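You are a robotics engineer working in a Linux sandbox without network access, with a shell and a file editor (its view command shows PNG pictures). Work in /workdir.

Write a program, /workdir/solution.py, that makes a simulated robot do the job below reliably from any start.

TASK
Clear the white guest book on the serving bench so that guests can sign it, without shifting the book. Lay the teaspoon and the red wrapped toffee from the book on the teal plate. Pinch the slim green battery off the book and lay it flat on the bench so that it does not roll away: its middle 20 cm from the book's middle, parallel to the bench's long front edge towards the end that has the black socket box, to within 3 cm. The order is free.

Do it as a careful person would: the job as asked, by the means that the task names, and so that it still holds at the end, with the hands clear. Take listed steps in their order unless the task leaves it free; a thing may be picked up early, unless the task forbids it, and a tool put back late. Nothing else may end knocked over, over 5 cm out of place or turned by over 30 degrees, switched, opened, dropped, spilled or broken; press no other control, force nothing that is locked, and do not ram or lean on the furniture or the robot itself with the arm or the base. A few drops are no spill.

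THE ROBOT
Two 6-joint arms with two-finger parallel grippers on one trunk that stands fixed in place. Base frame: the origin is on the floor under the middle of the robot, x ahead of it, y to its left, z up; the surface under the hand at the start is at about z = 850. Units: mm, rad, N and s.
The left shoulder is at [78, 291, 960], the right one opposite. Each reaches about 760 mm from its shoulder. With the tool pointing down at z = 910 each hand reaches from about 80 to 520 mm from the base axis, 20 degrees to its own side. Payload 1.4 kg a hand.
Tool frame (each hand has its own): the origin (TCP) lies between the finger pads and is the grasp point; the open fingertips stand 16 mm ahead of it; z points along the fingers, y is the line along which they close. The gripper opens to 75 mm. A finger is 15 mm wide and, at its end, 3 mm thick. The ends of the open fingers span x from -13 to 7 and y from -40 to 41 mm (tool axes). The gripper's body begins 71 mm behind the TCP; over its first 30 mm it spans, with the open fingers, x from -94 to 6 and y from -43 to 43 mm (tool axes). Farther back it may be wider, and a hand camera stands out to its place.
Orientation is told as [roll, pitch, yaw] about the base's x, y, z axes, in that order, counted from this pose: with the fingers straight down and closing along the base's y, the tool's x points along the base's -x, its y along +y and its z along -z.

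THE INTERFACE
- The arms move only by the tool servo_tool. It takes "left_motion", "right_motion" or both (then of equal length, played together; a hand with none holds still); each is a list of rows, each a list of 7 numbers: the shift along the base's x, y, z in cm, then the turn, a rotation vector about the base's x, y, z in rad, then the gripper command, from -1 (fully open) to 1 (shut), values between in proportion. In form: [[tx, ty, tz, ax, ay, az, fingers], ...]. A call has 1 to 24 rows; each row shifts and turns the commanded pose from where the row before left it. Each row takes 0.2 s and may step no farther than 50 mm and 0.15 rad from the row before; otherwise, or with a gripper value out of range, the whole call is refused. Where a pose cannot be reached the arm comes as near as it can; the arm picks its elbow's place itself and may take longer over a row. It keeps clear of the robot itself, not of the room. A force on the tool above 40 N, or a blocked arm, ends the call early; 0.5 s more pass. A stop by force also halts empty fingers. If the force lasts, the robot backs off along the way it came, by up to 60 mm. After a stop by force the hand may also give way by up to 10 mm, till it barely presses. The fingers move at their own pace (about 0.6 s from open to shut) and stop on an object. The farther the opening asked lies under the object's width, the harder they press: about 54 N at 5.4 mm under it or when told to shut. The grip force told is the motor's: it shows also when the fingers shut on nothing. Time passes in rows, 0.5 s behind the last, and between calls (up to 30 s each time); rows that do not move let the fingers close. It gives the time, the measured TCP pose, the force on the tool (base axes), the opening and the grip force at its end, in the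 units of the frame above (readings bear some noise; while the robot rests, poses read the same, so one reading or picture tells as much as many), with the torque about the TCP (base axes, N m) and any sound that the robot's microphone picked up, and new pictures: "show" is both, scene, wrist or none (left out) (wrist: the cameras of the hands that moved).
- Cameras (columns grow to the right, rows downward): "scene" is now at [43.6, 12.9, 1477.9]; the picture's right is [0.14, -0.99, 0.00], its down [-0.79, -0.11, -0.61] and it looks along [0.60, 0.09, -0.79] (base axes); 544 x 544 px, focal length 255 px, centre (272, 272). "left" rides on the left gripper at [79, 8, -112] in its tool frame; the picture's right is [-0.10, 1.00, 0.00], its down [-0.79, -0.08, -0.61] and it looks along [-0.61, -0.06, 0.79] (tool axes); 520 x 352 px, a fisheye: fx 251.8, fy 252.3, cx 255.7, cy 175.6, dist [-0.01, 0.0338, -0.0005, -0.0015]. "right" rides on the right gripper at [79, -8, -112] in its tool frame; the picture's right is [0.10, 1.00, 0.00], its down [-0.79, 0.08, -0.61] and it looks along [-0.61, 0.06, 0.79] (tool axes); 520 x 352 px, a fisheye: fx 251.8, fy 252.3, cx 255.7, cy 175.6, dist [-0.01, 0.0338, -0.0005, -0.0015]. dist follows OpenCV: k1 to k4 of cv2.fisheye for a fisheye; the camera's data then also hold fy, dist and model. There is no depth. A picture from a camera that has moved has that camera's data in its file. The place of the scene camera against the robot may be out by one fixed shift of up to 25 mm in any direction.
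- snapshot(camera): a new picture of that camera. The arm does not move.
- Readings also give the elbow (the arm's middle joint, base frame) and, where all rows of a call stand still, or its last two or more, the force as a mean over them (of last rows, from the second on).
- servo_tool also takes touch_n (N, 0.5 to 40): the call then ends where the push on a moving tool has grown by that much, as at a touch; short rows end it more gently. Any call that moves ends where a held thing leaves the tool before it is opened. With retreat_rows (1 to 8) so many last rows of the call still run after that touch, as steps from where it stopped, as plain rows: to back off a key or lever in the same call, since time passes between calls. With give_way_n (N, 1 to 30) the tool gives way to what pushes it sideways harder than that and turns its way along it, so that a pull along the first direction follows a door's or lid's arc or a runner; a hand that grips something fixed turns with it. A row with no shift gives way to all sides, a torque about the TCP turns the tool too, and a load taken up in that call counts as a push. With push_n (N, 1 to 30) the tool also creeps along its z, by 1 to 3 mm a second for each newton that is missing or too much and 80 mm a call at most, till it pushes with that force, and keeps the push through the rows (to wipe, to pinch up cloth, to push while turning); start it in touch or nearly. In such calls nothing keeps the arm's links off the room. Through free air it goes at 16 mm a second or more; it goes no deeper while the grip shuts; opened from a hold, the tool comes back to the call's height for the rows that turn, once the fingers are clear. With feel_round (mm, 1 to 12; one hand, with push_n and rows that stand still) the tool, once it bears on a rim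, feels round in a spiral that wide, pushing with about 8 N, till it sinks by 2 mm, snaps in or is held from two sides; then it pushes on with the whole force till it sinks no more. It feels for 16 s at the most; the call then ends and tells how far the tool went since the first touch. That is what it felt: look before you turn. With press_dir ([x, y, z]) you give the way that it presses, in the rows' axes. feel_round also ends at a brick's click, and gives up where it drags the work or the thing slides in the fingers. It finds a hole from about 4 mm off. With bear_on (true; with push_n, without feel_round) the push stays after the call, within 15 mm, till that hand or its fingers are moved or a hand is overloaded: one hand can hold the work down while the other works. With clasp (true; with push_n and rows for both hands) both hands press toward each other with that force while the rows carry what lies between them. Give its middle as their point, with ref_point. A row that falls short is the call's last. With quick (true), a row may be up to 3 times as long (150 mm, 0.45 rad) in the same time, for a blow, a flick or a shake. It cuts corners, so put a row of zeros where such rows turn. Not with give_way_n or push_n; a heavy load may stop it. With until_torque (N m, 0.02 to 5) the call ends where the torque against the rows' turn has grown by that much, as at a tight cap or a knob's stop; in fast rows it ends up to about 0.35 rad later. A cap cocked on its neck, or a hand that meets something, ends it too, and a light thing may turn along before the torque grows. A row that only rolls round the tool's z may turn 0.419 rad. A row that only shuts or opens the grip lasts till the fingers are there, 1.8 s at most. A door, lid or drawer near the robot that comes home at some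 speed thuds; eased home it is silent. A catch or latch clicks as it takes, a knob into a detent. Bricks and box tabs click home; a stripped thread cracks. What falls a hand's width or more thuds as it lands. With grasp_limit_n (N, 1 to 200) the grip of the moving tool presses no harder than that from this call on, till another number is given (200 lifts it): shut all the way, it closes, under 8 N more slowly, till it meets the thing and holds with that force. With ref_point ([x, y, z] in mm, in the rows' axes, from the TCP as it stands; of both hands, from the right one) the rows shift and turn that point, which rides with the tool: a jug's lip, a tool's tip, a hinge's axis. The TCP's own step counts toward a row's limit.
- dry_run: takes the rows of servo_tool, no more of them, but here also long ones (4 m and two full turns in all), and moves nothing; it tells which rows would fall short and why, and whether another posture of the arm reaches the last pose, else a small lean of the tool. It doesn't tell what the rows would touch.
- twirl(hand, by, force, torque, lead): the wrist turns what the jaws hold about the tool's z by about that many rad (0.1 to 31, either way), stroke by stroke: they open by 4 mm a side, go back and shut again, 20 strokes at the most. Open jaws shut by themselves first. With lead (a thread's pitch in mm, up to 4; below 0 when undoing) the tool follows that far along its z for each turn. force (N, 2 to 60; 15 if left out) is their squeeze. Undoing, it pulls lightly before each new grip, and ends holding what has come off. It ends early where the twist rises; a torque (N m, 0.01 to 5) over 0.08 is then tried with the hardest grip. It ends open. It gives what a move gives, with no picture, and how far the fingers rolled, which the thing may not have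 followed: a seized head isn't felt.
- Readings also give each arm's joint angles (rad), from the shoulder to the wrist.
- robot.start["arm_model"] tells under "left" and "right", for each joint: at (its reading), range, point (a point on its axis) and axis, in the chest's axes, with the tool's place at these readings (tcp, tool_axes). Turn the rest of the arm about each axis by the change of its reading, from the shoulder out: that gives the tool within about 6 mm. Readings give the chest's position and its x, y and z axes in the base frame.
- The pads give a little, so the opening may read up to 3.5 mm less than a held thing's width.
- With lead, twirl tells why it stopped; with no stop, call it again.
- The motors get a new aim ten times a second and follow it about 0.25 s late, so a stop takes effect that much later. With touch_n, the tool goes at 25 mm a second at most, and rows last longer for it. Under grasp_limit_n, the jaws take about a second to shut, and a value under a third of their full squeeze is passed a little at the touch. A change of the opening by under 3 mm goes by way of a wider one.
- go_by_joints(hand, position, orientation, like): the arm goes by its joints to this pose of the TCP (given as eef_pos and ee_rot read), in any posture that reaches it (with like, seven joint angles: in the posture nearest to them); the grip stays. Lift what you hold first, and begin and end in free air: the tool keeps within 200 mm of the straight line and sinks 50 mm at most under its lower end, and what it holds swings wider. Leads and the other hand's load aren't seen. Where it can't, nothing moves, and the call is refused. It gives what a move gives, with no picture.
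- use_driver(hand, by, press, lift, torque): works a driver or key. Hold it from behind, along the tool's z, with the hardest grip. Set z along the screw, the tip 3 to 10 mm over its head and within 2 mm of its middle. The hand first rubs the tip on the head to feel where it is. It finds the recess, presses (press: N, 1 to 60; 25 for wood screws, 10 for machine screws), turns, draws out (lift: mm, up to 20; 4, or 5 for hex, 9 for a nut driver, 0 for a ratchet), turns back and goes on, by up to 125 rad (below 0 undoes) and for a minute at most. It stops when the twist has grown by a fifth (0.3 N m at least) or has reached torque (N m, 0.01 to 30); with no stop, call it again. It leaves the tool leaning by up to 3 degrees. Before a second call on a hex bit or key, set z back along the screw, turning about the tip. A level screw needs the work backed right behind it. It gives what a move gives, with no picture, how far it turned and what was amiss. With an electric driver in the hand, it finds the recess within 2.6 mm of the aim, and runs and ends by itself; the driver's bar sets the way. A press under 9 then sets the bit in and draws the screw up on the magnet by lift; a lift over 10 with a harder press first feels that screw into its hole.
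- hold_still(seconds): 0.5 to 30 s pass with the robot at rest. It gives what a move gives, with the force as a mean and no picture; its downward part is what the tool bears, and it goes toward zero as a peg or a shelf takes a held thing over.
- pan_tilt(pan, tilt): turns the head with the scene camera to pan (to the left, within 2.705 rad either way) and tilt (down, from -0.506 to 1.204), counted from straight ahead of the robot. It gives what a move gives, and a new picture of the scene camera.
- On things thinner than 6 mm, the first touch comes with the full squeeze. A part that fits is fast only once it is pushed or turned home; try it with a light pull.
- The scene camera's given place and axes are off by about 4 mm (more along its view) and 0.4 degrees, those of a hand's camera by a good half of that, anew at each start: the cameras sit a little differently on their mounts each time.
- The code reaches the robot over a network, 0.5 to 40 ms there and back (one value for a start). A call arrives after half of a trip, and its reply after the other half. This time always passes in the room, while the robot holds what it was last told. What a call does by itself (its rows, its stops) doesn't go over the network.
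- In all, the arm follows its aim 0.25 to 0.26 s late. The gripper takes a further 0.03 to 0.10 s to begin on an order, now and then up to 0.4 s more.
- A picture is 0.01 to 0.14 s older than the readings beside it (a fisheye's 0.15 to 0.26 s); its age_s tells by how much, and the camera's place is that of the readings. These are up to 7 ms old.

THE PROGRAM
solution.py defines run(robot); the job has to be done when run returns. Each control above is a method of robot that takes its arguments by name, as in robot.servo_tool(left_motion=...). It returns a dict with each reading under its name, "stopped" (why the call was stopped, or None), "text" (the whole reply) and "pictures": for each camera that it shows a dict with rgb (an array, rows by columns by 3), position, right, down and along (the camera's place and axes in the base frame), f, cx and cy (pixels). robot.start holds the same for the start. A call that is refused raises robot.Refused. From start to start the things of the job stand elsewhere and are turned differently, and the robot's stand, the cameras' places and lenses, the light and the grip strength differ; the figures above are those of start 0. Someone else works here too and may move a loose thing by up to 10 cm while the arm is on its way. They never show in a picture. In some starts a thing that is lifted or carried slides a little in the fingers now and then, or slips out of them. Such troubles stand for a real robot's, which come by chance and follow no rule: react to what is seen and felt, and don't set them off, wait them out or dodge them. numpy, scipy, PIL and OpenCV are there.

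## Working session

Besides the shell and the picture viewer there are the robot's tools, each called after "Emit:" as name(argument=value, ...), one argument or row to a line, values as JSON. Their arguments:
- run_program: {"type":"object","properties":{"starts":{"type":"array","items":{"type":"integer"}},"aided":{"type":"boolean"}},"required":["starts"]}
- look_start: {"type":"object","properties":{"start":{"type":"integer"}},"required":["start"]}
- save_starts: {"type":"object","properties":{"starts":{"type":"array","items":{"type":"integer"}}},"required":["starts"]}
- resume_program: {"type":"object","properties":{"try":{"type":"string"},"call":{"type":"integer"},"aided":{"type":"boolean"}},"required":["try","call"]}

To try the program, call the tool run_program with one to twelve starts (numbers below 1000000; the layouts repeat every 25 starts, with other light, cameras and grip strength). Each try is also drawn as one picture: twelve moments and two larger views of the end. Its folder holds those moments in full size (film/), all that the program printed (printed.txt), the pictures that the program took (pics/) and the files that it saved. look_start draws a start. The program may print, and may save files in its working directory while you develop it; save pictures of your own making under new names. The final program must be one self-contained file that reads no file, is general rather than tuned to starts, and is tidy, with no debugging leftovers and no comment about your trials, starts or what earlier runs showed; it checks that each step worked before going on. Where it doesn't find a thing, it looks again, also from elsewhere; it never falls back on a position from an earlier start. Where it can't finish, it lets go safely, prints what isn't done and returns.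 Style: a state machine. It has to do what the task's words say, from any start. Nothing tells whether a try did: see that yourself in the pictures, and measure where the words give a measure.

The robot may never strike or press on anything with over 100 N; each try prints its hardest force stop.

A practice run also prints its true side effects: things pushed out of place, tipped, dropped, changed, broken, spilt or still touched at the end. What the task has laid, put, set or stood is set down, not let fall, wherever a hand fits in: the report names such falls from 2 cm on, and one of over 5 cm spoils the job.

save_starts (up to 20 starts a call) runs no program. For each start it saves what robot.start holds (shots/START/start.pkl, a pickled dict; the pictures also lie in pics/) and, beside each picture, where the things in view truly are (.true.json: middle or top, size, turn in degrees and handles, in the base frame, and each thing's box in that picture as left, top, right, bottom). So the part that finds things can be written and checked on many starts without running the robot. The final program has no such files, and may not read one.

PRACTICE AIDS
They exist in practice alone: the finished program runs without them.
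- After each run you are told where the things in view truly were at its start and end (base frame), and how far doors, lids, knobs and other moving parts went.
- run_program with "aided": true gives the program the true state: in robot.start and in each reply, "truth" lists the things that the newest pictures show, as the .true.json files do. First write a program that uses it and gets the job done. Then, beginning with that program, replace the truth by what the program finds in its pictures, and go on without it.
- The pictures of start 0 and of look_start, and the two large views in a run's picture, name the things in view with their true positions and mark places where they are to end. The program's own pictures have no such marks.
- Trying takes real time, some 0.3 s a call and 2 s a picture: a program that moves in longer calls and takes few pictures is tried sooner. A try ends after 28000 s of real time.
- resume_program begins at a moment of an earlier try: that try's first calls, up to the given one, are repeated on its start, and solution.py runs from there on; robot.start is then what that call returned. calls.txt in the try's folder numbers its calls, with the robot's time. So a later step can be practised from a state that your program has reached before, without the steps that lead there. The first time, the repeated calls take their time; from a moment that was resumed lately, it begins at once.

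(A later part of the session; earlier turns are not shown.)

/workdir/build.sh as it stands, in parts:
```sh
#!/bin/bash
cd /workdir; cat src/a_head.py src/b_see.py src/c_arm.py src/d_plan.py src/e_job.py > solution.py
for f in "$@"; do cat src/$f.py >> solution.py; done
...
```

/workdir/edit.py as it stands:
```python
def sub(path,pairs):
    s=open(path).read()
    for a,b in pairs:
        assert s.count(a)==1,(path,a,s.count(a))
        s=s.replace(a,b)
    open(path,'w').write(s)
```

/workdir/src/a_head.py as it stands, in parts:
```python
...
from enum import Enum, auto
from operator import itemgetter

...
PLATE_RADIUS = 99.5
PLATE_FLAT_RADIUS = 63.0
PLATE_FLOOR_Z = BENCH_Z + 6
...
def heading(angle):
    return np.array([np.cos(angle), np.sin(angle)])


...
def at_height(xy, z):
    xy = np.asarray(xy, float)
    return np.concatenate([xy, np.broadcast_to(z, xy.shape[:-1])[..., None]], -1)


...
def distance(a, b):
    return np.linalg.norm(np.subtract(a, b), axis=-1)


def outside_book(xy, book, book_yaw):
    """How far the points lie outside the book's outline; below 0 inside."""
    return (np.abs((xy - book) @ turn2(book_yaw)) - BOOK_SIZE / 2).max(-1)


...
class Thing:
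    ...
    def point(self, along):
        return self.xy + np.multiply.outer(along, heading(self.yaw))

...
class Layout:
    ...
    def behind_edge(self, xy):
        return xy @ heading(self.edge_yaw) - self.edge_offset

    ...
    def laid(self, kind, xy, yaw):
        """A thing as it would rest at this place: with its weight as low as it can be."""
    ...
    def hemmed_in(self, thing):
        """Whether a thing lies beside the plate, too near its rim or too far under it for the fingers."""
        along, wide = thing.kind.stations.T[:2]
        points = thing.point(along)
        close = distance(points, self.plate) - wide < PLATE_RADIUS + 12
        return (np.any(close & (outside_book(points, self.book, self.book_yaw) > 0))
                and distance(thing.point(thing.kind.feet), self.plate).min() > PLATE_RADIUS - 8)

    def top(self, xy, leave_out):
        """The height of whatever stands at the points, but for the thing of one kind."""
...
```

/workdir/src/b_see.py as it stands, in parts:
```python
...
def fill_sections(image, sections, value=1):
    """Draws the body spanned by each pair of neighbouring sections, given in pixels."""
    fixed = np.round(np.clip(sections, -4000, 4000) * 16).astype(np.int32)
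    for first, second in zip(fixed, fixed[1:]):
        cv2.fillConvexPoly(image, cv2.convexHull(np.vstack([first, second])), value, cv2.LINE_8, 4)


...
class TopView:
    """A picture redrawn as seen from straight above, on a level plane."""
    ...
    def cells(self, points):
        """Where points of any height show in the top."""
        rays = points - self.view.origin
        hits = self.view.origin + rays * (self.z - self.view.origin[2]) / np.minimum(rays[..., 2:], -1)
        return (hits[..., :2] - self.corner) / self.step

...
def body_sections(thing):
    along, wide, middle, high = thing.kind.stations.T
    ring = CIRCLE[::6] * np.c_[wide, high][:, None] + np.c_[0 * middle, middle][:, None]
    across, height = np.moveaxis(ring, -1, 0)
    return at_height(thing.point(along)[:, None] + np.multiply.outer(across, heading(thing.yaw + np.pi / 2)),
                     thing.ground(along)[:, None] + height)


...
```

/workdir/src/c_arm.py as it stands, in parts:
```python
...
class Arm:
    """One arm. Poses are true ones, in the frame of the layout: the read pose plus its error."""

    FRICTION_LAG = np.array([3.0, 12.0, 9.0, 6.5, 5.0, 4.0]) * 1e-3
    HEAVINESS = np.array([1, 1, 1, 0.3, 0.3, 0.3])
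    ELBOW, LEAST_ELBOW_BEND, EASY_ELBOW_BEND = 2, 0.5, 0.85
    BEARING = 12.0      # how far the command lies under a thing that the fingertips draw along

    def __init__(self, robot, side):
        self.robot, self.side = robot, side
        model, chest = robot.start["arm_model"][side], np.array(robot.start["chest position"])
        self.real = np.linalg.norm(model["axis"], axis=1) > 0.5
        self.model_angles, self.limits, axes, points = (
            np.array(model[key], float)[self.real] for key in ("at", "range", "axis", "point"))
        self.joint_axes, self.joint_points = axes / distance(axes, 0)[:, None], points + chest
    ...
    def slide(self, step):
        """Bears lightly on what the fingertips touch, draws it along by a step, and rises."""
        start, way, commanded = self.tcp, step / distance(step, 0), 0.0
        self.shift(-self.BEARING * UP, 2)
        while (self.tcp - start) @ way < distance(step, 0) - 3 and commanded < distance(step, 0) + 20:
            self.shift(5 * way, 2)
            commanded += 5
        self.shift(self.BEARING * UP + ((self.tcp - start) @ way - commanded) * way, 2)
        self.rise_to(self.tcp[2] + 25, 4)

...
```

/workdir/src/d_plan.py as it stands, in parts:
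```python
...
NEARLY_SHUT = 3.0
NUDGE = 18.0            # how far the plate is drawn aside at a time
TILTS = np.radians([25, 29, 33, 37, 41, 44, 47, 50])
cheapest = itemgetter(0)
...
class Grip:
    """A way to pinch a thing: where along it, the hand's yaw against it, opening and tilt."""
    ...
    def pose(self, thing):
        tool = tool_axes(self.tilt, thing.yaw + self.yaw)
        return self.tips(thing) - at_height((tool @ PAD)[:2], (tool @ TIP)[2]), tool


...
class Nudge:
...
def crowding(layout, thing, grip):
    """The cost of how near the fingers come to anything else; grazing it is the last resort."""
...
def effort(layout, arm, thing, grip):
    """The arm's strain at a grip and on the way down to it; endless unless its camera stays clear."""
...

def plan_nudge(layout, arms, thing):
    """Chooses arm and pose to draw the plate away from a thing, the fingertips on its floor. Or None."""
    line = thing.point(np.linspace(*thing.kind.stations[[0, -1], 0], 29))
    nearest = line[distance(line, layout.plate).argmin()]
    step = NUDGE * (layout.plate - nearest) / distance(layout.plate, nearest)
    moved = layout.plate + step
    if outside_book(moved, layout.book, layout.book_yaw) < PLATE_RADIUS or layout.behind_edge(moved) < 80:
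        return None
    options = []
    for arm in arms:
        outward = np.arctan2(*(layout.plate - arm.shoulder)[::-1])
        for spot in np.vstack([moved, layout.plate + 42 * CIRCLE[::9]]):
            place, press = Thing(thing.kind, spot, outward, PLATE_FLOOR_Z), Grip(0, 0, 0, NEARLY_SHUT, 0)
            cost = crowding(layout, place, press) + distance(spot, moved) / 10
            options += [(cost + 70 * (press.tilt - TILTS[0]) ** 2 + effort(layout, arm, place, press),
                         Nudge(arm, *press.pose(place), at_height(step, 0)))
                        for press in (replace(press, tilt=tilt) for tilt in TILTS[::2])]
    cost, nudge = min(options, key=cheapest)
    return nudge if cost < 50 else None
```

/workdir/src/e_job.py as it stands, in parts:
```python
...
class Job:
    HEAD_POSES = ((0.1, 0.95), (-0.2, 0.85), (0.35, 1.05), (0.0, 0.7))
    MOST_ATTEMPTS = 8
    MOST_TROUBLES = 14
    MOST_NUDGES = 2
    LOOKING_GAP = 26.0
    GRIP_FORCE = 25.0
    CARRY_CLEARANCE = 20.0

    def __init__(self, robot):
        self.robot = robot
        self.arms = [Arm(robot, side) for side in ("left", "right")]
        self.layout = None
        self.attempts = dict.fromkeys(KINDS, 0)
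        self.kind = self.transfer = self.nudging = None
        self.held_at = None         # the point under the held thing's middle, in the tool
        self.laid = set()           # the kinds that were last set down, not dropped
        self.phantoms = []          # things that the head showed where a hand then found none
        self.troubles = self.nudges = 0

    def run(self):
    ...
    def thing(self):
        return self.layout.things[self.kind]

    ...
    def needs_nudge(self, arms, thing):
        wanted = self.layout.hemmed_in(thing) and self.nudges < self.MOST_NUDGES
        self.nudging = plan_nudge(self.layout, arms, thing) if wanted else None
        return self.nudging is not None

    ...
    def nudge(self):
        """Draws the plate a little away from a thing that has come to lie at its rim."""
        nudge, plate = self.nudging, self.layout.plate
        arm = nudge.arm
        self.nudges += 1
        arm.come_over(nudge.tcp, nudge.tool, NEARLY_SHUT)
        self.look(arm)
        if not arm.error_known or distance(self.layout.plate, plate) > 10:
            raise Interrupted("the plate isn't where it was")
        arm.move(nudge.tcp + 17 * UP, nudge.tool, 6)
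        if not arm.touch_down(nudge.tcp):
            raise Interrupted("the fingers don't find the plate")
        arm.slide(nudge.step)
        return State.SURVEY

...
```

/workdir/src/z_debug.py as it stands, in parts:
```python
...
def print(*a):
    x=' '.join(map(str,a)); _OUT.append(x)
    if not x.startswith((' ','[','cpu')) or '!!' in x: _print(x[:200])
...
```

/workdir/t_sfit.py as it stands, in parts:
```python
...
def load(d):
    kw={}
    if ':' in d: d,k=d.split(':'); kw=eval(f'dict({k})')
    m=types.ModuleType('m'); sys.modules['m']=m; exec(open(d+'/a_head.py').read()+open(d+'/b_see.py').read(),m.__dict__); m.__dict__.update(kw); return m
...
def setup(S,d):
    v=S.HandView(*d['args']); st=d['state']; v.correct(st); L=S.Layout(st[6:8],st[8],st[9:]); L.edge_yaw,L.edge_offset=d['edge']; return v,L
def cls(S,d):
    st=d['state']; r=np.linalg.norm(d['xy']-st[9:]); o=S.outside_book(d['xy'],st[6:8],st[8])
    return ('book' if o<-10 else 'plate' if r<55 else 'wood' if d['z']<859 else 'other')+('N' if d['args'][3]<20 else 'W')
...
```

Emit:
run_program(
  starts=[19,5,9,16],
  aided=true,
)

```text
start 19: the program ran to its end; ended at 171 s after 91 calls; force stops 0; side effects: none; picture: runs/044_start19/film.png
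truly, at the start (base frame, mm): teaspoon middle [512.0, 95.0, 868.0], turned 0.0 degrees; side plate middle [520.0, 240.0, 860.0], turned 0.0 degrees; wrapped toffee middle [512.0, 40.0, 867.0], turned 0.0 degrees; aa battery middle [512.0, -35.0, 868.0], turned 0.0 degrees; serving bench left end top [510.0, 0.0, 850.0], turned 0.0 degrees; tea bag middle [675.0, -440.0, 853.0]; guest book middle [512.0, 25.0, 855.0], turned 0.0 degrees; tea bag middle [665.0, -515.0, 853.0]; top serving bench drawer middle [657.0, -300.0, 660.0], slid to 0.0 (shut 0.0, open 638.0); kitchen scale tare button middle [674.0, 290.0, 869.0], slid to -0.0 (shut 0.0, open 2.0); mug middle [730.0, -590.0, 897.0], turned -110.0 degrees
truly, at the end (base frame, mm): teaspoon middle [478.0, 300.0, 864.0], turned 4.0 degrees; side plate middle [465.0, 297.0, 860.0], turned 1.0 degrees; wrapped toffee middle [512.0, 40.0, 867.0], turned 0.0 degrees; aa battery middle [512.0, -37.0, 868.0], turned 0.0 degrees; serving bench left end top [510.0, 0.0, 850.0], turned 0.0 degrees; tea bag middle [665.0, -515.0, 853.0]; tea bag middle [675.0, -440.0, 853.0]; kitchen scale tare button middle [674.0, 290.0, 869.0], slid to -0.0 (shut 0.0, open 2.0)
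truly, parts that move: top serving bench drawer slides from 0 (shut) to 638 (open) mm: 0 at the start, 0 to 0 on the way, 0 at the end; kitchen scale tare button slides from 0 (shut) to 2 (open) mm: -0 at the start, -0 to -0 on the way, -0 at the end; white lantern door turns from 0 (shut) to 120 (open) degrees: 0 at the start, 0 to 0 on the way, 0 at the end; white lantern carry ring turns from 0 (shut) to 95 (open) degrees: 0 at the start, 0 to 0 on the way, 0 at the end; left serving bench door turns from 0 (shut) to 108 (open) degrees: 0 at the start, 0 to 0 on the way, 0 at the end
DROP want 104.6 v 11.3 outside book 10.5 axis r 162.9 tangent at -37.9 z 857.0 yaw 5.0 tilt 0
carry: test drop
pinch: the fingers missed the teaspoon
Not done: battery, toffee

start 5: the program ran to its end; ended at 279 s after 172 calls; force stops 0; side effects: none; picture: runs/044_start5/film.png
truly, at the start (base frame, mm): teaspoon middle [589.0, 25.0, 868.0], turned 0.0 degrees; side plate middle [540.0, 186.0, 860.0], turned 94.0 degrees; wrapped toffee middle [589.0, -30.0, 867.0], turned 0.0 degrees; aa battery middle [589.0, -105.0, 868.0], turned 0.0 degrees; serving bench left end top [560.0, -50.0, 850.0], turned 0.0 degrees; guest book middle [589.0, -45.0, 855.0], turned 0.0 degrees; kitchen scale tare button middle [724.0, 240.0, 869.0], slid to -0.0 (shut 0.0, open 2.0); tea bag middle [725.0, -490.0, 853.0]; top serving bench drawer middle [707.0, -350.0, 660.0], slid to 0.0 (shut 0.0, open 638.0); tea bag middle [715.0, -565.0, 853.0]; kitchen scale middle [810.0, 295.0, 859.0], turned -90.0 degrees
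truly, at the end (base frame, mm): teaspoon middle [548.0, 194.0, 863.0], turned 1.0 degrees; side plate middle [543.0, 198.0, 860.0], turned 93.0 degrees; wrapped toffee middle [589.0, -30.0, 867.0], turned 0.0 degrees; aa battery middle [589.0, -107.0, 868.0], turned 0.0 degrees; serving bench left end top [560.0, -50.0, 850.0], turned 0.0 degrees
truly, parts that move: kitchen scale tare button slides from 0 (shut) to 2 (open) mm: -0 at the start, -0 to -0 on the way, -0 at the end; top serving bench drawer slides from 0 (shut) to 638 (open) mm: 0 at the start, 0 to 0 on the way, 0 at the end; white lantern door turns from 0 (shut) to 120 (open) degrees: 0 at the start, 0 to 0 on the way, 0 at the end; white lantern carry ring turns from 0 (shut) to 95 (open) degrees: 0 at the start, 0 to 0 on the way, 0 at the end; left serving bench door turns from 0 (shut) to 108 (open) degrees: 0 at the start, 0 to 0 on the way, 0 at the end
DROP want 100.6 v 9.4 outside book 24.5 axis r 104.5 tangent at -28.2 z 857.0 yaw 1.0 tilt 5
carry: test drop
Not done: battery, toffee

start 9: the program ran to its end; ended at 288 s after 166 calls; force stops 0; side effects: none; picture: runs/044_start9/film.png
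truly, at the start (base frame, mm): teaspoon middle [556.0, 15.0, 868.0], turned 0.0 degrees; side plate middle [520.0, 189.0, 860.0], turned -17.0 degrees; wrapped toffee middle [556.0, -40.0, 867.0], turned 0.0 degrees; aa battery middle [556.0, -115.0, 868.0], turned 0.0 degrees; serving bench left end top [560.0, -50.0, 850.0], turned 0.0 degrees; guest book middle [556.0, -55.0, 855.0], turned 0.0 degrees
truly, at the end (base frame, mm): teaspoon middle [537.0, 203.0, 864.0], turned -8.0 degrees; side plate middle [527.0, 203.0, 860.0], turned -20.0 degrees; wrapped toffee middle [556.0, -40.0, 867.0], turned 0.0 degrees; aa battery middle [556.0, -113.0, 868.0], turned 0.0 degrees; serving bench left end top [560.0, -50.0, 850.0], turned 0.0 degrees
truly, parts that move: white lantern door turns from 0 (shut) to 120 (open) degrees: 0 at the start, 0 to 0 on the way, 0 at the end; white lantern carry ring turns from 0 (shut) to 95 (open) degrees: 0 at the start, 0 to 0 on the way, 0 at the end; kitchen scale tare button slides from 0 (shut) to 2 (open) mm: -0 at the start, -0 to -0 on the way, -0 at the end; top serving bench drawer slides from 0 (shut) to 638 (open) mm: 0 at the start, 0 to 0 on the way, 0 at the end; left serving bench door turns from 0 (shut) to 108 (open) degrees: 0 at the start, 0 to 0 on the way, 0 at the end
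DROP want 99.7 v 9.9 outside book 32.5 axis r 106.6 tangent at -28.3 z 857.0 yaw -6.0 tilt 13
carry: test drop
   !! 140.9 ["left joints allow a turn about the tool's z of: [2.443, -1.745]", 'stopped in row 8 (left hand): the held thing left the tool; the commanded pose is now the measured one']
carry: stopped in row 8 (left hand): the held thing left the tool; the commanded pose is now the measured one
Not done: battery, toffee

start 16: the program ran to its end; ended at 223 s after 141 calls; force stops 0; side effects: none; picture: runs/044_start16/film.png
truly, at the start (base frame, mm): teaspoon middle [459.0, 104.0, 868.0], turned 0.0 degrees; side plate middle [432.0, 258.0, 860.0], turned 177.0 degrees; wrapped toffee middle [459.0, 49.0, 867.0], turned 0.0 degrees; aa battery middle [459.0, -26.0, 868.0], turned 0.0 degrees; serving bench left end top [460.0, 50.0, 850.0], turned 0.0 degrees; tea bag middle [625.0, -390.0, 853.0]; tea bag middle [615.0, -465.0, 853.0]; top serving bench drawer middle [607.0, -250.0, 660.0], slid to 0.0 (shut 0.0, open 638.0); guest book middle [459.0, 34.0, 855.0], turned 0.0 degrees; mug middle [680.0, -540.0, 897.0], turned -110.0 degrees; milk jug middle [780.0, -380.0, 900.0], turned -100.0 degrees; sugar bowl middle [800.0, -230.0, 878.0], turned 0.0 degrees; mug middle [660.0, -670.0, 897.0], turned -60.0 degrees; kitchen scale tare button middle [624.0, 340.0, 869.0], slid to -0.0 (shut 0.0, open 2.0)
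truly, at the end (base frame, mm): teaspoon middle [442.0, 262.0, 863.0], turned 1.0 degrees; side plate middle [434.0, 262.0, 860.0], turned 176.0 degrees; wrapped toffee middle [459.0, 49.0, 867.0], turned 0.0 degrees; aa battery middle [459.0, -28.0, 868.0], turned 0.0 degrees; serving bench left end top [460.0, 50.0, 850.0], turned 0.0 degrees; tea bag middle [615.0, -465.0, 853.0]; tea bag middle [625.0, -390.0, 853.0]; mug middle [680.0, -540.0, 897.0], turned -110.0 degrees; mug middle [660.0, -670.0, 897.0], turned -60.0 degrees; kitchen scale middle [710.0, 395.0, 859.0], turned -90.0 degrees
truly, parts that move: top serving bench drawer slides from 0 (shut) to 638 (open) mm: 0 at the start, 0 to 0 on the way, 0 at the end; kitchen scale tare button slides from 0 (shut) to 2 (open) mm: -0 at the start, -0 to -0 on the way, -0 at the end; white lantern door turns from 0 (shut) to 120 (open) degrees: 0 at the start, 0 to 0 on the way, 0 at the end; white lantern carry ring turns from 0 (shut) to 95 (open) degrees: 0 at the start, 0 to 0 on the way, 0 at the end; left serving bench door turns from 0 (shut) to 108 (open) degrees: 0 at the start, 0 to 0 on the way, 0 at the end
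DROP want 101.4 v 6.9 outside book 12.5 axis r 109.6 tangent at -8.3 z 857.0 yaw 3.0 tilt 0
carry: test drop
Not done: battery, toffee
```

```bash
cd /workdir && for s in 19 5 9 16; do echo == $s; grep -e '^\[' -e plan -e slide -e survey runs/044_start$s/trace.txt | awk '/RECOVER/{f=1} f' | sed 's/  */ /g; s/\[[0-9.]* #[0-9]*\]//g; s/plan teaspoon left//; s/ tilt \[.*//; s/survey book.* tea /tea /; s/ |.*//' | tr '\n' ' ' | cut -c1-2200; echo; done; grep -v -e shift -e move runs/044_start19/trace.txt | awk '/RECOVER/{f=1} f' | cut -c1-130 | head -40
```

```text
== 19
 RECOVER  SURVEY  tea [515.5, 137.7] 2.9 z851 s0.00 (true [517.0, 138.0, 857.0] 5 tilt 0)  CHOOSE   along 10 aside 0 yaw 0.0 open 25.8 clear 10.7  APPROACH   along 10 aside 0 yaw 0.0 open 25.8 clear 10.7  STRADDLE  PINCH  RECOVER  SURVEY  tea [514.2, 137.3] 2.8 z851 s0.00 (true [517.0, 138.0, 857.0] 5 tilt 0)  CHOOSE   along 10 aside 0 yaw 0.0 open 25.8 clear 10.7  APPROACH   along 10 aside 0 yaw 0.0 open 25.8 clear 10.7  STRADDLE  PINCH  CARRY  SET_DOWN  RELEASE  LEVEL  SURVEY  tea [475.6, 297.9] 5.6 z857 s0.00 (true [478.0, 300.0, 864.0] 4 tilt 2)  CHOOSE  FINISH 

== 5
 RECOVER  SURVEY  tea [569.8, 82.3] 0.7 z850 s0.00 (true [570.0, 82.0, 857.0] 1 tilt 5)  CHOOSE   along 10 aside 0 yaw 0.0 open 25.8 clear 5.5  NUDGE  slide [0.1, 18.0, 0.0] [([539.0, 205.0, 870.0], [-2.0, 0.0, 2.0]), ([540.0, 205.0, 869.0], [3.0, 0.0, 8.0]), ([540.0, 207.0, 869.0], [2.0, -1.0, 7.0]), ([540.0, 208.0, 869.0], [4.0, -1.0, 7.0]), ([540.0, 208.0, 869.0], [2.0, -2.0, 6.0]), ([540.0, 209.0, 869.0], [4.0, -3.0, 7.0]), ([540.0, 210.0, 869.0], [3.0, -3.0, 6.0]), ([540.0, 210.0, 870.0], [3.0, -5.0, 6.0]), ([541.0, 212.0, 870.0], [4.0, -5.0, 6.0]), ([544.0, 225.0, 870.0], [2.0, -3.0, 5.0]), ([541.0, 223.0, 870.0], [-6.0, 1.0, -2.0]),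 ([535.0, 226.0, 888.0], [1.0, 0.0, -2.0])]  SURVEY  tea [570.5, 81.3] 0.7 z850 s0.00 (true [570.0, 82.0, 857.0] 1 tilt 5)  CHOOSE   along 16 aside 0 yaw 0.0 open 9.8 clear 5.5  APPROACH   along 16 aside 0 yaw 0.0 open 9.8 clear 5.5  NUDGE  slide [-0.3, 18.0, 0.0] [([539.0, 218.0, 869.0], [-2.0, 1.0, 1.0]), ([539.0, 218.0, 869.0], [3.0, -1.0, 8.0]), ([540.0, 220.0, 869.0], [3.0, -2.0, 6.0]), ([540.0, 220.0, 869.0], [3.0, -2.0, 6.0]), ([540.0, 221.0, 869.0], [3.0, -2.0, 7.0]), ([540.0, 222.0, 869.0], [2.0, -4.0, 6.0]), ([540.0, 222.0, 869.0], [2.0, -4.0, 4.0]), ([540.0, 223.0, 869.0], [4.0, -4.0, 6.0]), ([542.0, 232.0, 869.0], [3.0, -2.0, 4.0]), ([542.0, 232.0, 869.0], [2.0, -5.0, 6.0]), ([540.0, 230.0, 870.0], [-6.0, 1.0, -0.0]), ([537.0, 232.0, 887.0], [-0.0, -0.0, -2.0])]  SURVEY  tea [570.3, 81.6] 0.2 z850 s0.00 (true [570.0, 82.0, 857.0] 1 tilt 5)  CHOOSE   along 10 aside 0 yaw 0.0 open 9.8 clear 5.5  APPROACH   along 10 aside 0 yaw 0.0 open 9.8 clear 5.5  STRADDLE  PINCH  CARRY  SET_DOWN  RELEASE  LEVEL  SURVEY  tea [548.0, 192.7] 1.4 z856 s0.00 (true [548.0, 194.0, 863.0] 1 tilt 0)  CHOOSE  FINISH 

== 9
 RECOVER  SURVEY  tea [539.9, 80.0] -6.3 z850 s0.00 (true [537.0, 80.0, 857.0] -6 tilt 13)  CHOOSE   along 10 aside 0 yaw 0.0 open 9.8 clear 5.5  NUDGE  slide [1.9, 17.9, 0.0] [([521.0, 211.0, 866.0], [3.0, -1.0, 4.0]), ([521.0, 211.0, 866.0], [-0.0, -1.0, 3.0]), ([522.0, 211.0, 865.0], [3.0, -2.0, 8.0]), ([522.0, 212.0, 865.0], [2.0, -2.0, 7.0]), ([522.0, 213.0, 865.0], [-5.0, -1.0, 7.0]), ([522.0, 213.0, 865.0], [0.0, -3.0, 7.0]), ([522.0, 214.0, 865.0], [-1.0, -3.0, 7.0]), ([522.0, 214.0, 865.0], [0.0, -4.0, 6.0]), ([528.0, 224.0, 864.0], [-0.0, -2.0, 4.0]), ([528.0, 226.0, 864.0], [4.0, -4.0, 5.0]), ([526.0, 226.0, 866.0], [-6.0, 2.0, -1.0]), ([524.0, 229.0, 883.0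], [-0.0, 0.0, -2.0])]  SURVEY  tea [541.0, 78.9] -5.5 z850 s0.00 (true [537.0, 80.0, 857.0] -6 tilt 13)  CHOOSE   along 10 aside 0 yaw 0.0 open 9.8 clear 5.5  APPROACH   along 16 aside 0 yaw 0.0 open 9.8 clear 5.5  STRADDLE  PINCH  CARRY  RECOVER  SURVEY  tea [535.8, 79.2] -9.6 z850 s0.00 (true [535.0, 81.0, 857.0] -7 tilt 5)  CHOOSE   along 10 aside 0 yaw 0.0 open 9.8 clear 5.5  APPROACH   along 10 aside 0 yaw 0.0 open 9.8 clear 5.5  NUDGE  slide [2.4, 17.8, 0.0] [([525.0, 223.0, 866.0], [2.0, -1.0, 3.0]), ([525.0, 223.0, 866.0], [4.0, -2.0, 9.0]), ([525.0, 224.0, 865.0], [3.0, -1.0, 7.0]), ([526.0, 224.0, 865.0], [0.0, -2.0, 6.0]), ([526.0, 225.0, 865.0], [0.0, -2.0, 6.0]), ([526.0, 225.0, 865.0], [0.0, -3.0, 8.0]), ([526.0, 226.0, 865.0], [0.0, -4.0, 7.0]), ([529.0, 232.0, 865.0], [2.0, -3.0, 5.0]), ([530.0, 234.0, 865.0], [-0.0, -4.0, 6.0]), ([532.0, 244.0, 864.0], [0.0, -3.0, 5.0]), ([531.0, 242.0, 865.0], [-5.0, -0.0, 0.0]), ([526.0, 246.0, 882.0], [2.0, -1.0, -2.0])]  SURVEY  tea [535.8, 79.2] -9.6 z850 s0.00 (true [535.0, 81.0, 857.0] -7 tilt 5)  CHOOSE   along 16 aside 0 yaw 0.0 open 18.8 clear 5.5  APPROACH   along 10 aside 0 yaw 0.0 open 12.8 clear 5.5  STRADDLE  PINCH  CARRY  SET_DOWN  RELEASE  LEVEL  SURVEY  tea [537.8, 201.5] -8.0 z856 s0.00 (true [537.0, 203.0, 864.0] -8 tilt 4)  CHOOSE  FINISH 

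== 16
 RECOVER  SURVEY  tea [443.7, 147.9] 1.5 z851 s0.00 (true [446.0, 149.0, 857.0] 3 tilt 0)  CHOOSE   along 10 aside 0 yaw 0.0 open 25.8 clear 5.5  NUDGE  slide [-0.4, 18.0, 0.0] [([429.0, 280.0, 868.0], [-0.0, -0.0, 3.0]), ([429.0, 279.0, 868.0], [-0.0, 1.0, 12.0]), ([429.0, 281.0, 868.0], [0.0, -1.0, 10.0]), ([429.0, 282.0, 868.0], [-1.0, -1.0, 10.0]), ([429.0, 282.0, 868.0], [-0.0, -2.0, 9.0]), ([429.0, 283.0, 868.0], [-2.0, -4.0, 8.0]), ([429.0, 284.0, 867.0], [-1.0, -4.0, 8.0]), ([431.0, 289.0, 868.0], [-3.0, -3.0, 7.0]), ([432.0, 294.0, 867.0], [-5.0, -5.0, 7.0]), ([434.0, 300.0, 868.0], [-2.0, -4.0, 7.0]), ([434.0, 297.0, 868.0], [-2.0, -0.0, 0.0]), ([428.0, 300.0, 886.0], [3.0, -0.0, -2.0])]  SURVEY  tea [443.7, 147.7] 1.4 z851 s0.00 (true [446.0, 149.0, 857.0] 3 tilt 0)  CHOOSE   along 10 aside 0 yaw 0.0 open 25.8 clear 5.5  NUDGE  slide [-0.2, 18.0, 0.0] [([430.0, 282.0, 868.0], [0.0, -0.0, 7.0]), ([430.0, 282.0, 869.0], [-1.0, -0.0, 0.0]), ([430.0, 282.0, 868.0], [1.0, 1.0, 10.0]), ([430.0, 284.0, 868.0], [-0.0, -1.0, 8.0]), ([430.0, 285.0, 868.0], [0.0, -1.0, 9.0]), ([430.0, 285.0, 868.0], [-1.0, -2.0, 8.0]), ([430.0, 286.0, 867.0], [0.0, -4.0, 8.0]), ([431.0, 290.0, 868.0], [-3.0, -4.0, 7.0]), ([433.0, 294.0, 868.0], [0.0, -5.0, 7.0]), ([434.0, 299.0, 868.0], [-2.0, -3.0, 5.0]), ([434.0, 296.0, 868.0], [-1.0, -0.0, -1.0]), ([428.0, 299.0, 888.0], [-1.0, -0.0, -1.0])]  SURVEY  tea [441.0, 147.1] 0.2 z853 s0.00 (true [446.0, 149.0, 857.0] 3 tilt 0)  CHOOSE   along 4 aside 0 yaw 0.0 open 10.2 clear 7.6  APPROACH   along 16 aside 0 yaw 0.0 open 9.8 clear 5.5  STRADDLE  PINCH  CARRY  SET_DOWN  RELEASE  LEVEL  SURVEY  tea [441.8, 261.3] 1.6 z856 s0.00 (true [442.0, 262.0, 863.0] 1 tilt 0)  CHOOSE  FINISH 

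[47.9 #20] RECOVER
      fingers 25.8 gap 25.9 0.1 [518.5, 148.2, 922.3]
[49.2 #21] SURVEY
    survey book [506.0, 19.9] edge 0.5 141.8 tea [515.5, 137.7] 2.9 z851 s0.00 (true [517.0, 138.0, 857.0] 5 tilt 0) | tof [514.3,
[60.4 #25] CHOOSE
    plan teaspoon left along 10 aside 0 yaw 0.0 open 25.8 clear 10.7 tilt [25.0, 25.0] goal [464.6, 290.7] 2.9 cost 13.4
[60.4 #25] APPROACH
    look 28 [-6.0, 0.9, -6.8] [-1.1, 4.3, 2.9] plate [-47.9, 271.5] 58 31 off 0  
    sight tea [514.4, 138.1] 5.3 z851 s0.79 (true [517.0, 138.0, 857.0] 5 tilt 0) | tof [512.3, 40.0] 177.8 z861 s0.76 (true [512.
    plan teaspoon left along 10 aside 0 yaw 0.0 open 25.8 clear 10.7 tilt [25.0, 25.0] goal [464.1, 292.0] 5.3 cost 13.6
[71.7 #28] STRADDLE
    look 30 [-5.7, 0.6, -6.6] [-1.1, 4.2, 2.7] plate [-47.7, 271.4] 50 33 off 0  
    sight tea [514.2, 138.2] 5.5 z851 s0.77 (true [517.0, 138.0, 857.0] 5 tilt 0) | tof [512.3, 40.2] 178.4 z861 s0.78 (true [512.
      creep True err [0.6, 0.0, 1.6]
    look 35 [-6.1, 0.7, -7.3] [-1.2, 3.8, 2.8] plate [-48.9, 270.6] 45 33 off 0  
    sight tea [513.4, 138.0] 5.3 z851 s0.78 (true [517.0, 138.0, 857.0] 5 tilt 0) | tof [511.1, 41.1] 176.5 z861 s0.78 (true [512.
[79.9 #35] PINCH
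      fingers 0.0 gap 0.0 42.2 [514.9, 133.7, 879.8]
pinch: the fingers missed the teaspoon
[83.5 #36] RECOVER
      fingers 25.8 gap 26.1 0.1 [514.9, 133.6, 879.8]
[84.8 #37] SURVEY
    survey book [506.1, 19.5] edge 0.5 141.8 tea [514.2, 137.3] 2.8 z851 s0.00 (true [517.0, 138.0, 857.0] 5 tilt 0) | tof [514.2,
[97.2 #41] CHOOSE
    plan teaspoon left along 10 aside 0 yaw 0.0 open 25.8 clear 10.7 tilt [25.0, 25.0] goal [464.7, 290.2] 2.8 cost 13.4
[97.2 #41] APPROACH
    look 44 [-6.1, 0.9, -6.9] [-1.2, 4.2, 2.9] plate [-48.1, 271.4] 57 32 off 0  
    sight tea [514.2, 138.2] 5.4 z851 s0.79 (true [517.0, 138.0, 857.0] 5 tilt 0) | tof [512.2, 40.1] 178.0 z861 s0.76 (true [512.
    plan teaspoon left along 10 aside 0 yaw 0.0 open 25.8 clear 10.7 tilt [25.0, 25.0] goal [464.0, 291.4] 5.4 cost 13.6
[108.5 #44] STRADDLE
    look 46 [-5.4, 2.1, -6.9] [-1.1, 4.0, 3.1] plate [-48.2, 271.2] 50 33 off 0  
    sight tea [512.7, 138.1] 5.4 z851 s0.79 (true [517.0, 138.0, 857.0] 5 tilt 0) | tof [511.7, 40.4] 178.2 z861 s0.78 (true [512.
      creep True err [-0.2, -0.4, 0.8]
    look 51 [-4.7, 2.7, -7.4] [-1.1, 3.9, 3.2] plate [-49.1, 270.5] 46 33 off 0  
    sight tea [512.5, 138.1] 5.6 z851 s0.77 (true [517.0, 138.0, 857.0] 5 tilt 0) | tof [511.3, 41.2] 175.3 z861 s0.78 (true [512.
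[116.5 #51] PINCH
      fingers 0.0 gap 4.3 27.5 [513.5, 132.2, 877.8]
[120.2 #52] CARRY
    look 55 [-7.3, -8.3, -7.4] [-2.5, 3.9, 3.1] plate [-48.1, 270.6] 51 48 off 0  
[127.6 #55] SET_DOWN
```

```bash
cd /workdir && cat > /tmp/e2.py <<'E'
import sys; sys.path.insert(0,'/workdir')
from edit import sub
s=open('src/d_plan.py').read()
i=s.index('def plan_nudge')
s=s[:i]+'''def plan_nudge(layout, arms, thing, length):
    """Chooses arm and pose to draw the plate away from a thing, by the inside of its far wall. Or None."""
    line = thing.point(np.linspace(*thing.kind.stations[[0, -1], 0], 29))
    away = np.arctan2(*(layout.plate - line[distance(line, layout.plate).argmin()])[::-1])
    step = length * heading(away)
    moved = layout.plate + step
    if outside_book(moved, layout.book, layout.book_yaw) < PLATE_RADIUS or layout.behind_edge(moved) < 80:
        return None
    options = []
    for arm, swing, tilt in product(arms, (0, -0.6, 0.6), TILTS):
        spot = layout.plate + (PLATE_FLAT_RADIUS - 10) * heading(away + swing)
        place = Thing(thing.kind, spot, np.arctan2(*(spot - arm.shoulder)[::-1]), PLATE_FLOOR_Z)
        press = Grip(0, 0, 0, NEARLY_SHUT, 1.0, tilt)
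        cost = crowding(layout, place, press) + effort(layout, arm, place, press)
        options.append((cost + 30 * abs(swing) + 70 * (tilt - TILTS[0]) ** 2,
                        Nudge(arm, *press.pose(place), at_height(step, 0))))
    cost, nudge = min(options, key=cheapest)
    return nudge if cost < 80 else None


'''
open('src/d_plan.py','w').write(s.replace("NUDGE = 18.0            # how far the plate is drawn aside at a time\n",""))
sub('src/a_head.py',[('from operator','from itertools import product\nfrom operator')])
sub('src/e_job.py',[('''    MOST_NUDGES = 2
''','''    MOST_NUDGES = 3
    NUDGE_LENGTH, PLATE_PLAY = 24.0, 38.0       # how far the plate may be drawn at a time, and in all
'''),
('''        self.troubles = self.nudges = 0
''','''        self.plate_places = []      # where the plate stood against the book before each nudge
        self.troubles = 0
'''),
('''        wanted = self.layout.hemmed_in(thing) and self.nudges < self.MOST_NUDGES
        self.nudging = plan_nudge(self.layout, arms, thing) if wanted else None
''','''        """Plans a nudge if the plate is in the way of pinching a thing, and still has some play."""
        layout, places = self.layout, self.plate_places
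        play = self.PLATE_PLAY - (distance(layout.plate - layout.book, places[0]) if places else 0)
        wanted = layout.hemmed_in(thing) and play > 14 and len(places) < self.MOST_NUDGES
        self.nudging = plan_nudge(layout, arms, thing, min(self.NUDGE_LENGTH, play)) if wanted else None
'''),
('''        self.nudges += 1
''','''        self.plate_places.append(plate - self.layout.book)
''')])
sub('src/c_arm.py',[('BEARING = 12.0 ','BEARING = 10.0 '),('commanded < distance(step, 0) + 20','commanded < distance(step, 0) + 30')])
E
python3 /tmp/e2.py && ./build.sh z_debug x_t x_drop3 && cat > drops.sh <<'E'
#!/bin/bash
for d in runs/$1_start*; do echo "== $d"; grep -e '^\[' -e '  plan' -e '  look' -e survey $d/trace.txt | awk '/RECOVER/{f=1} f' | awk '/ look /{if(w){match($0,/plate \[[^]]*\]/); print substr($0,RSTART,RLENGTH)}; w=0; next} /NUDGE|APPROACH/{w=1} {print}' | sed 's/  */ /g; s/\[[0-9.]* #[0-9]*\]//g; s/plan [a-z]* //; s/ aside 0 yaw 0.0//; s/ tilt \[.*//; s/survey book.*//' | tr '\n' ' ' | sed 's/  */ /g' | cut -c1-1200; echo; done
E
chmod +x drops.sh
```

```text
1584 solution.py
```

Emit:
run_program(
  starts=[5,9,16,2],
  aided=true,
)

```text
start 5: the program ran to its end; ended at 213 s after 123 calls; force stops 0; side effects: none; picture: runs/045_start5/film.png
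truly, at the start (base frame, mm): teaspoon middle [589.0, 25.0, 868.0], turned 0.0 degrees; side plate middle [540.0, 186.0, 860.0], turned 94.0 degrees; wrapped toffee middle [589.0, -30.0, 867.0], turned 0.0 degrees; aa battery middle [589.0, -105.0, 868.0], turned 0.0 degrees; serving bench left end top [560.0, -50.0, 850.0], turned 0.0 degrees; guest book middle [589.0, -45.0, 855.0], turned 0.0 degrees; kitchen scale tare button middle [724.0, 240.0, 869.0], slid to -0.0 (shut 0.0, open 2.0); tea bag middle [725.0, -490.0, 853.0]; top serving bench drawer middle [707.0, -350.0, 660.0], slid to 0.0 (shut 0.0, open 638.0); tea bag middle [715.0, -565.0, 853.0]; kitchen scale middle [810.0, 295.0, 859.0], turned -90.0 degrees
truly, at the end (base frame, mm): teaspoon middle [552.0, 182.0, 864.0], turned -14.0 degrees; side plate middle [540.0, 186.0, 860.0], turned 94.0 degrees; wrapped toffee middle [589.0, -30.0, 867.0], turned 0.0 degrees; aa battery middle [589.0, -103.0, 868.0], turned 0.0 degrees; serving bench left end top [560.0, -50.0, 850.0], turned 0.0 degrees
truly, parts that move: kitchen scale tare button slides from 0 (shut) to 2 (open) mm: -0 at the start, -0 to -0 on the way, -0 at the end; top serving bench drawer slides from 0 (shut) to 638 (open) mm: 0 at the start, 0 to 0 on the way, 0 at the end; white lantern door turns from 0 (shut) to 120 (open) degrees: 0 at the start, 0 to 0 on the way, 0 at the end; white lantern carry ring turns from 0 (shut) to 95 (open) degrees: 0 at the start, 0 to 0 on the way, 0 at the end; left serving bench door turns from 0 (shut) to 108 (open) degrees: 0 at the start, 0 to 0 on the way, 0 at the end
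   !! 57.8 ["left joints allow a turn about the tool's z of: [2.443, -1.571]", 'stopped in row 8 (left hand): the held thing left the tool; the commanded pose is now the measured one']
carry: stopped in row 8 (left hand): the held thing left the tool; the commanded pose is now the measured one
   !! 105.2 ["left joints allow a turn about the tool's z of: [2.269, -1.745]", 'stopped in row 1 (left hand): the held thing left the tool; the commanded pose is now the measured one']
carry: stopped in row 1 (left hand): the held thing left the tool; the commanded pose is now the measured one
Not done: battery, toffee

start 9: the program ran to its end; ended at 194 s after 118 calls; force stops 0; side effects: none; picture: runs/045_start9/film.png
truly, at the start (base frame, mm): teaspoon middle [556.0, 15.0, 868.0], turned 0.0 degrees; side plate middle [520.0, 189.0, 860.0], turned -17.0 degrees; wrapped toffee middle [556.0, -40.0, 867.0], turned 0.0 degrees; aa battery middle [556.0, -115.0, 868.0], turned 0.0 degrees; serving bench left end top [560.0, -50.0, 850.0], turned 0.0 degrees; guest book middle [556.0, -55.0, 855.0], turned 0.0 degrees
truly, at the end (base frame, mm): teaspoon middle [535.0, 207.0, 865.0], turned 1.0 degrees; side plate middle [520.0, 204.0, 860.0], turned -22.0 degrees; wrapped toffee middle [556.0, -40.0, 867.0], turned 0.0 degrees; aa battery middle [556.0, -117.0, 868.0], turned 0.0 degrees; serving bench left end top [560.0, -50.0, 850.0], turned 0.0 degrees
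truly, parts that move: white lantern door turns from 0 (shut) to 120 (open) degrees: 0 at the start, 0 to 0 on the way, 0 at the end; white lantern carry ring turns from 0 (shut) to 95 (open) degrees: 0 at the start, 0 to 0 on the way, 0 at the end; kitchen scale tare button slides from 0 (shut) to 2 (open) mm: -0 at the start, -0 to -0 on the way, -0 at the end; left serving bench door turns from 0 (shut) to 108 (open) degrees: 0 at the start, 0 to 0 on the way, 0 at the end
DROP want 99.7 v 9.9 outside book 36.5 axis r 105.4 tangent at -22.2 z 857.0 yaw 1.0 tilt 18
carry: test drop
Not done: battery, toffee

start 16: the program ran to its end; ended at 130 s after 78 calls; force stops 0; side effects: none; picture: runs/045_start16/film.png
truly, at the start (base frame, mm): teaspoon middle [459.0, 104.0, 868.0], turned 0.0 degrees; side plate middle [432.0, 258.0, 860.0], turned 177.0 degrees; wrapped toffee middle [459.0, 49.0, 867.0], turned 0.0 degrees; aa battery middle [459.0, -26.0, 868.0], turned 0.0 degrees; serving bench left end top [460.0, 50.0, 850.0], turned 0.0 degrees; tea bag middle [625.0, -390.0, 853.0]; tea bag middle [615.0, -465.0, 853.0]; top serving bench drawer middle [607.0, -250.0, 660.0], slid to 0.0 (shut 0.0, open 638.0); guest book middle [459.0, 34.0, 855.0], turned 0.0 degrees; mug middle [680.0, -540.0, 897.0], turned -110.0 degrees; milk jug middle [780.0, -380.0, 900.0], turned -100.0 degrees; sugar bowl middle [800.0, -230.0, 878.0], turned 0.0 degrees; mug middle [660.0, -670.0, 897.0], turned -60.0 degrees; kitchen scale tare button middle [624.0, 340.0, 869.0], slid to -0.0 (shut 0.0, open 2.0)
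truly, at the end (base frame, mm): teaspoon middle [441.0, 257.0, 863.0], turned -6.0 degrees; side plate middle [432.0, 258.0, 860.0], turned 177.0 degrees; wrapped toffee middle [459.0, 49.0, 867.0], turned 0.0 degrees; aa battery middle [459.0, -24.0, 868.0], turned 0.0 degrees; serving bench left end top [460.0, 50.0, 850.0], turned 0.0 degrees; tea bag middle [615.0, -465.0, 853.0]; tea bag middle [625.0, -390.0, 853.0]; kitchen scale tare button middle [624.0, 340.0, 869.0], slid to -0.0 (shut 0.0, open 2.0); mug middle [680.0, -540.0, 897.0], turned -110.0 degrees; mug middle [660.0, -670.0, 897.0], turned -60.0 degrees; kitchen scale middle [710.0, 395.0, 859.0], turned -90.0 degrees
truly, parts that move: top serving bench drawer slides from 0 (shut) to 638 (open) mm: 0 at the start, 0 to 0 on the way, 0 at the end; kitchen scale tare button slides from 0 (shut) to 2 (open) mm: -0 at the start, -0 to -0 on the way, -0 at the end; white lantern door turns from 0 (shut) to 120 (open) degrees: 0 at the start, 0 to 0 on the way, 0 at the end; white lantern carry ring turns from 0 (shut) to 95 (open) degrees: 0 at the start, 0 to 0 on the way, 0 at the end; left serving bench door turns from 0 (shut) to 108 (open) degrees: 0 at the start, 0 to 0 on the way, 0 at the end
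   !! 42.4 ["left joints allow a turn about the tool's z of: [2.443, -1.571]", 'stopped in row 7 (left hand): the held thing left the tool; the commanded pose is now the measured one']
carry: stopped in row 7 (left hand): the held thing left the tool; the commanded pose is now the measured one
Not done: battery, toffee

start 2: the program ran to its end; ended at 141 s after 80 calls; force stops 0; side effects: none; picture: runs/045_start2/film.png
truly, at the start (base frame, mm): teaspoon middle [532.0, 49.0, 868.0], turned 0.0 degrees; side plate middle [471.0, 235.0, 860.0], turned 165.0 degrees; wrapped toffee middle [532.0, -6.0, 867.0], turned 0.0 degrees; aa battery middle [532.0, -81.0, 868.0], turned 0.0 degrees; serving bench left end top [510.0, 0.0, 850.0], turned 0.0 degrees; kitchen scale tare button middle [674.0, 290.0, 869.0], slid to -0.0 (shut 0.0, open 2.0); guest book middle [532.0, -21.0, 855.0], turned 0.0 degrees; tea bag middle [675.0, -440.0, 853.0]; top serving bench drawer middle [657.0, -300.0, 660.0], slid to 0.0 (shut 0.0, open 638.0); tea bag middle [665.0, -515.0, 853.0]; kitchen scale middle [760.0, 345.0, 859.0], turned -90.0 degrees; white lantern door middle [802.0, 170.0, 942.0], turned to 0.0 degrees (shut 0.0, open 120.0); mug middle [730.0, -590.0, 897.0], turned -110.0 degrees; left serving bench door middle [391.0, 193.0, 450.0], turned to 0.0 degrees (shut 0.0, open 108.0)
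truly, at the end (base frame, mm): teaspoon middle [499.0, 319.0, 865.0], turned -2.0 degrees; side plate middle [482.0, 313.0, 860.0], turned 156.0 degrees; wrapped toffee middle [532.0, -6.0, 867.0], turned 0.0 degrees; aa battery middle [532.0, -83.0, 868.0], turned 0.0 degrees; serving bench left end top [510.0, 0.0, 850.0], turned 0.0 degrees; tea bag middle [665.0, -515.0, 853.0]; tea bag middle [675.0, -440.0, 853.0]; kitchen scale tare button middle [674.0, 290.0, 869.0], slid to -0.0 (shut 0.0, open 2.0)
truly, parts that move: kitchen scale tare button slides from 0 (shut) to 2 (open) mm: -0 at the start, -0 to -0 on the way, -0 at the end; top serving bench drawer slides from 0 (shut) to 638 (open) mm: 0 at the start, 0 to 0 on the way, 0 at the end; white lantern door turns from 0 (shut) to 120 (open) degrees: 0 at the start, 0 to 0 on the way, 0 at the end; left serving bench door turns from 0 (shut) to 108 (open) degrees: 0 at the start, 0 to 0 on the way, 0 at the end; white lantern carry ring turns from 0 (shut) to 95 (open) degrees: 0 at the start, 0 to 0 on the way, 0 at the end
DROP want 105.3 v 5.6 outside book 45.5 axis r 185.6 tangent at -27.2 z 857.0 yaw -1.0 tilt 5
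carry: test drop
Not done: battery, toffee
```

```bash
cd /workdir && ./drops.sh 045; grep -h slide runs/045_start{5,16}/trace.txt | sed 's/\.0//g' | cut -c1-600
```

```text
== runs/045_start16
 RECOVER SURVEY CHOOSE left along 10 open 9.8 clear 5.5 APPROACH plate [-26.8, 224.1] left along 10 open 12.8 clear 5.5 STRADDLE PINCH CARRY SET_DOWN RELEASE LEVEL SURVEY CHOOSE FINISH 

== runs/045_start2
 RECOVER SURVEY CHOOSE left along 10 open 25.8 clear 5.5 APPROACH plate [-51.9, 333.5] left along 10 open 25.8 clear 5.5 STRADDLE PINCH CARRY SET_DOWN RELEASE LEVEL SURVEY CHOOSE FINISH 

== runs/045_start5
 RECOVER SURVEY CHOOSE left along 10 open 25.8 clear 5.5 APPROACH plate [-51.0, 230.8] left along 10 open 12.8 clear 5.5 STRADDLE PINCH CARRY RECOVER SURVEY CHOOSE left along 4 open 19.2 clear 5.5 APPROACH plate [-50.2, 231.0] left along 10 open 18.8 clear 5.5 STRADDLE BACK_OFF APPROACH plate [-48.5, 232.2] left along 10 open 18.8 clear 5.5 STRADDLE PINCH CARRY SET_DOWN RELEASE LEVEL SURVEY CHOOSE FINISH 

== runs/045_start9
 RECOVER SURVEY CHOOSE left along 10 open 25.8 clear 5.5 NUDGE plate [-36.3, 241.5] SURVEY CHOOSE left along 10 open 18.8 clear 5.5 APPROACH plate [-36.7, 258.1] left along 16 open 18.8 clear 5.5 STRADDLE PINCH CARRY SET_DOWN RELEASE LEVEL SURVEY CHOOSE FINISH 
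```

```bash
cd /workdir && cat > /tmp/share.py <<'E'
import sys; sys.path.insert(0,'/workdir')
from t_sfit import *
import cv2
S=load('src'); rows=[]
for i,d in enumerate(D):
    c=cls(S,d)
    if c.startswith(('plate','other')): continue
    v,L=setup(S,d); t=L.laid(S.SPOON,d['xy'],d['yaw']); top=S.TopView(v,t.xy,115,t.z+6,1.0)
    m=np.zeros(top.clear.shape,np.uint8); S.fill_sections(m,top.cells(S.body_sections(t)))
    rows.append((d['args'][3],d['args'][1][2]+d['state'][2]-t.z,cv2.mean(top.clear,m)[0]))
R=np.array(rows)
for g0,g1 in ((0,8),(8,11),(11,15),(15,22),(22,40)):
    for h0,h1 in ((0,30),(30,50),(50,200)):
        r=R[(R[:,0]>=g0)&(R[:,0]<g1)&(R[:,1]>=h0)&(R[:,1]<h1),2]
        if len(r): print('gap',g0,g1,'height',h0,h1,len(r),np.percentile(r,[0,10,50,90,100]).round(2))
E
OMP_NUM_THREADS=1 python3 /tmp/share.py
```

```text
gap 0 8 height 30 50 6 [0.13 0.4  0.82 0.83 0.83]
gap 0 8 height 50 200 8 [0.7  0.73 0.79 0.81 0.83]
gap 8 11 height 0 30 30 [0.42 0.44 0.48 0.51 0.62]
gap 8 11 height 30 50 19 [0.46 0.47 0.52 0.77 0.92]
gap 8 11 height 50 200 20 [0.59 0.68 0.83 0.95 0.96]
gap 11 15 height 0 30 38 [0.52 0.56 0.6  0.62 0.65]
gap 11 15 height 30 50 17 [0.58 0.59 0.61 0.85 0.9 ]
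gap 11 15 height 50 200 10 [0.61 0.62 0.75 0.92 0.99]
gap 15 22 height 0 30 15 [0.68 0.7  0.79 0.86 1.  ]
gap 15 22 height 30 50 13 [0.79 0.79 0.8  0.95 1.  ]
gap 15 22 height 50 200 12 [0.18 0.31 0.85 0.9  0.93]
gap 22 40 height 0 30 165 [0.58 0.9  0.94 0.95 1.  ]
gap 22 40 height 30 50 103 [0.55 0.9  0.95 0.98 1.  ]
gap 22 40 height 50 200 157 [0.55 0.79 0.93 1.   1.  ]
```

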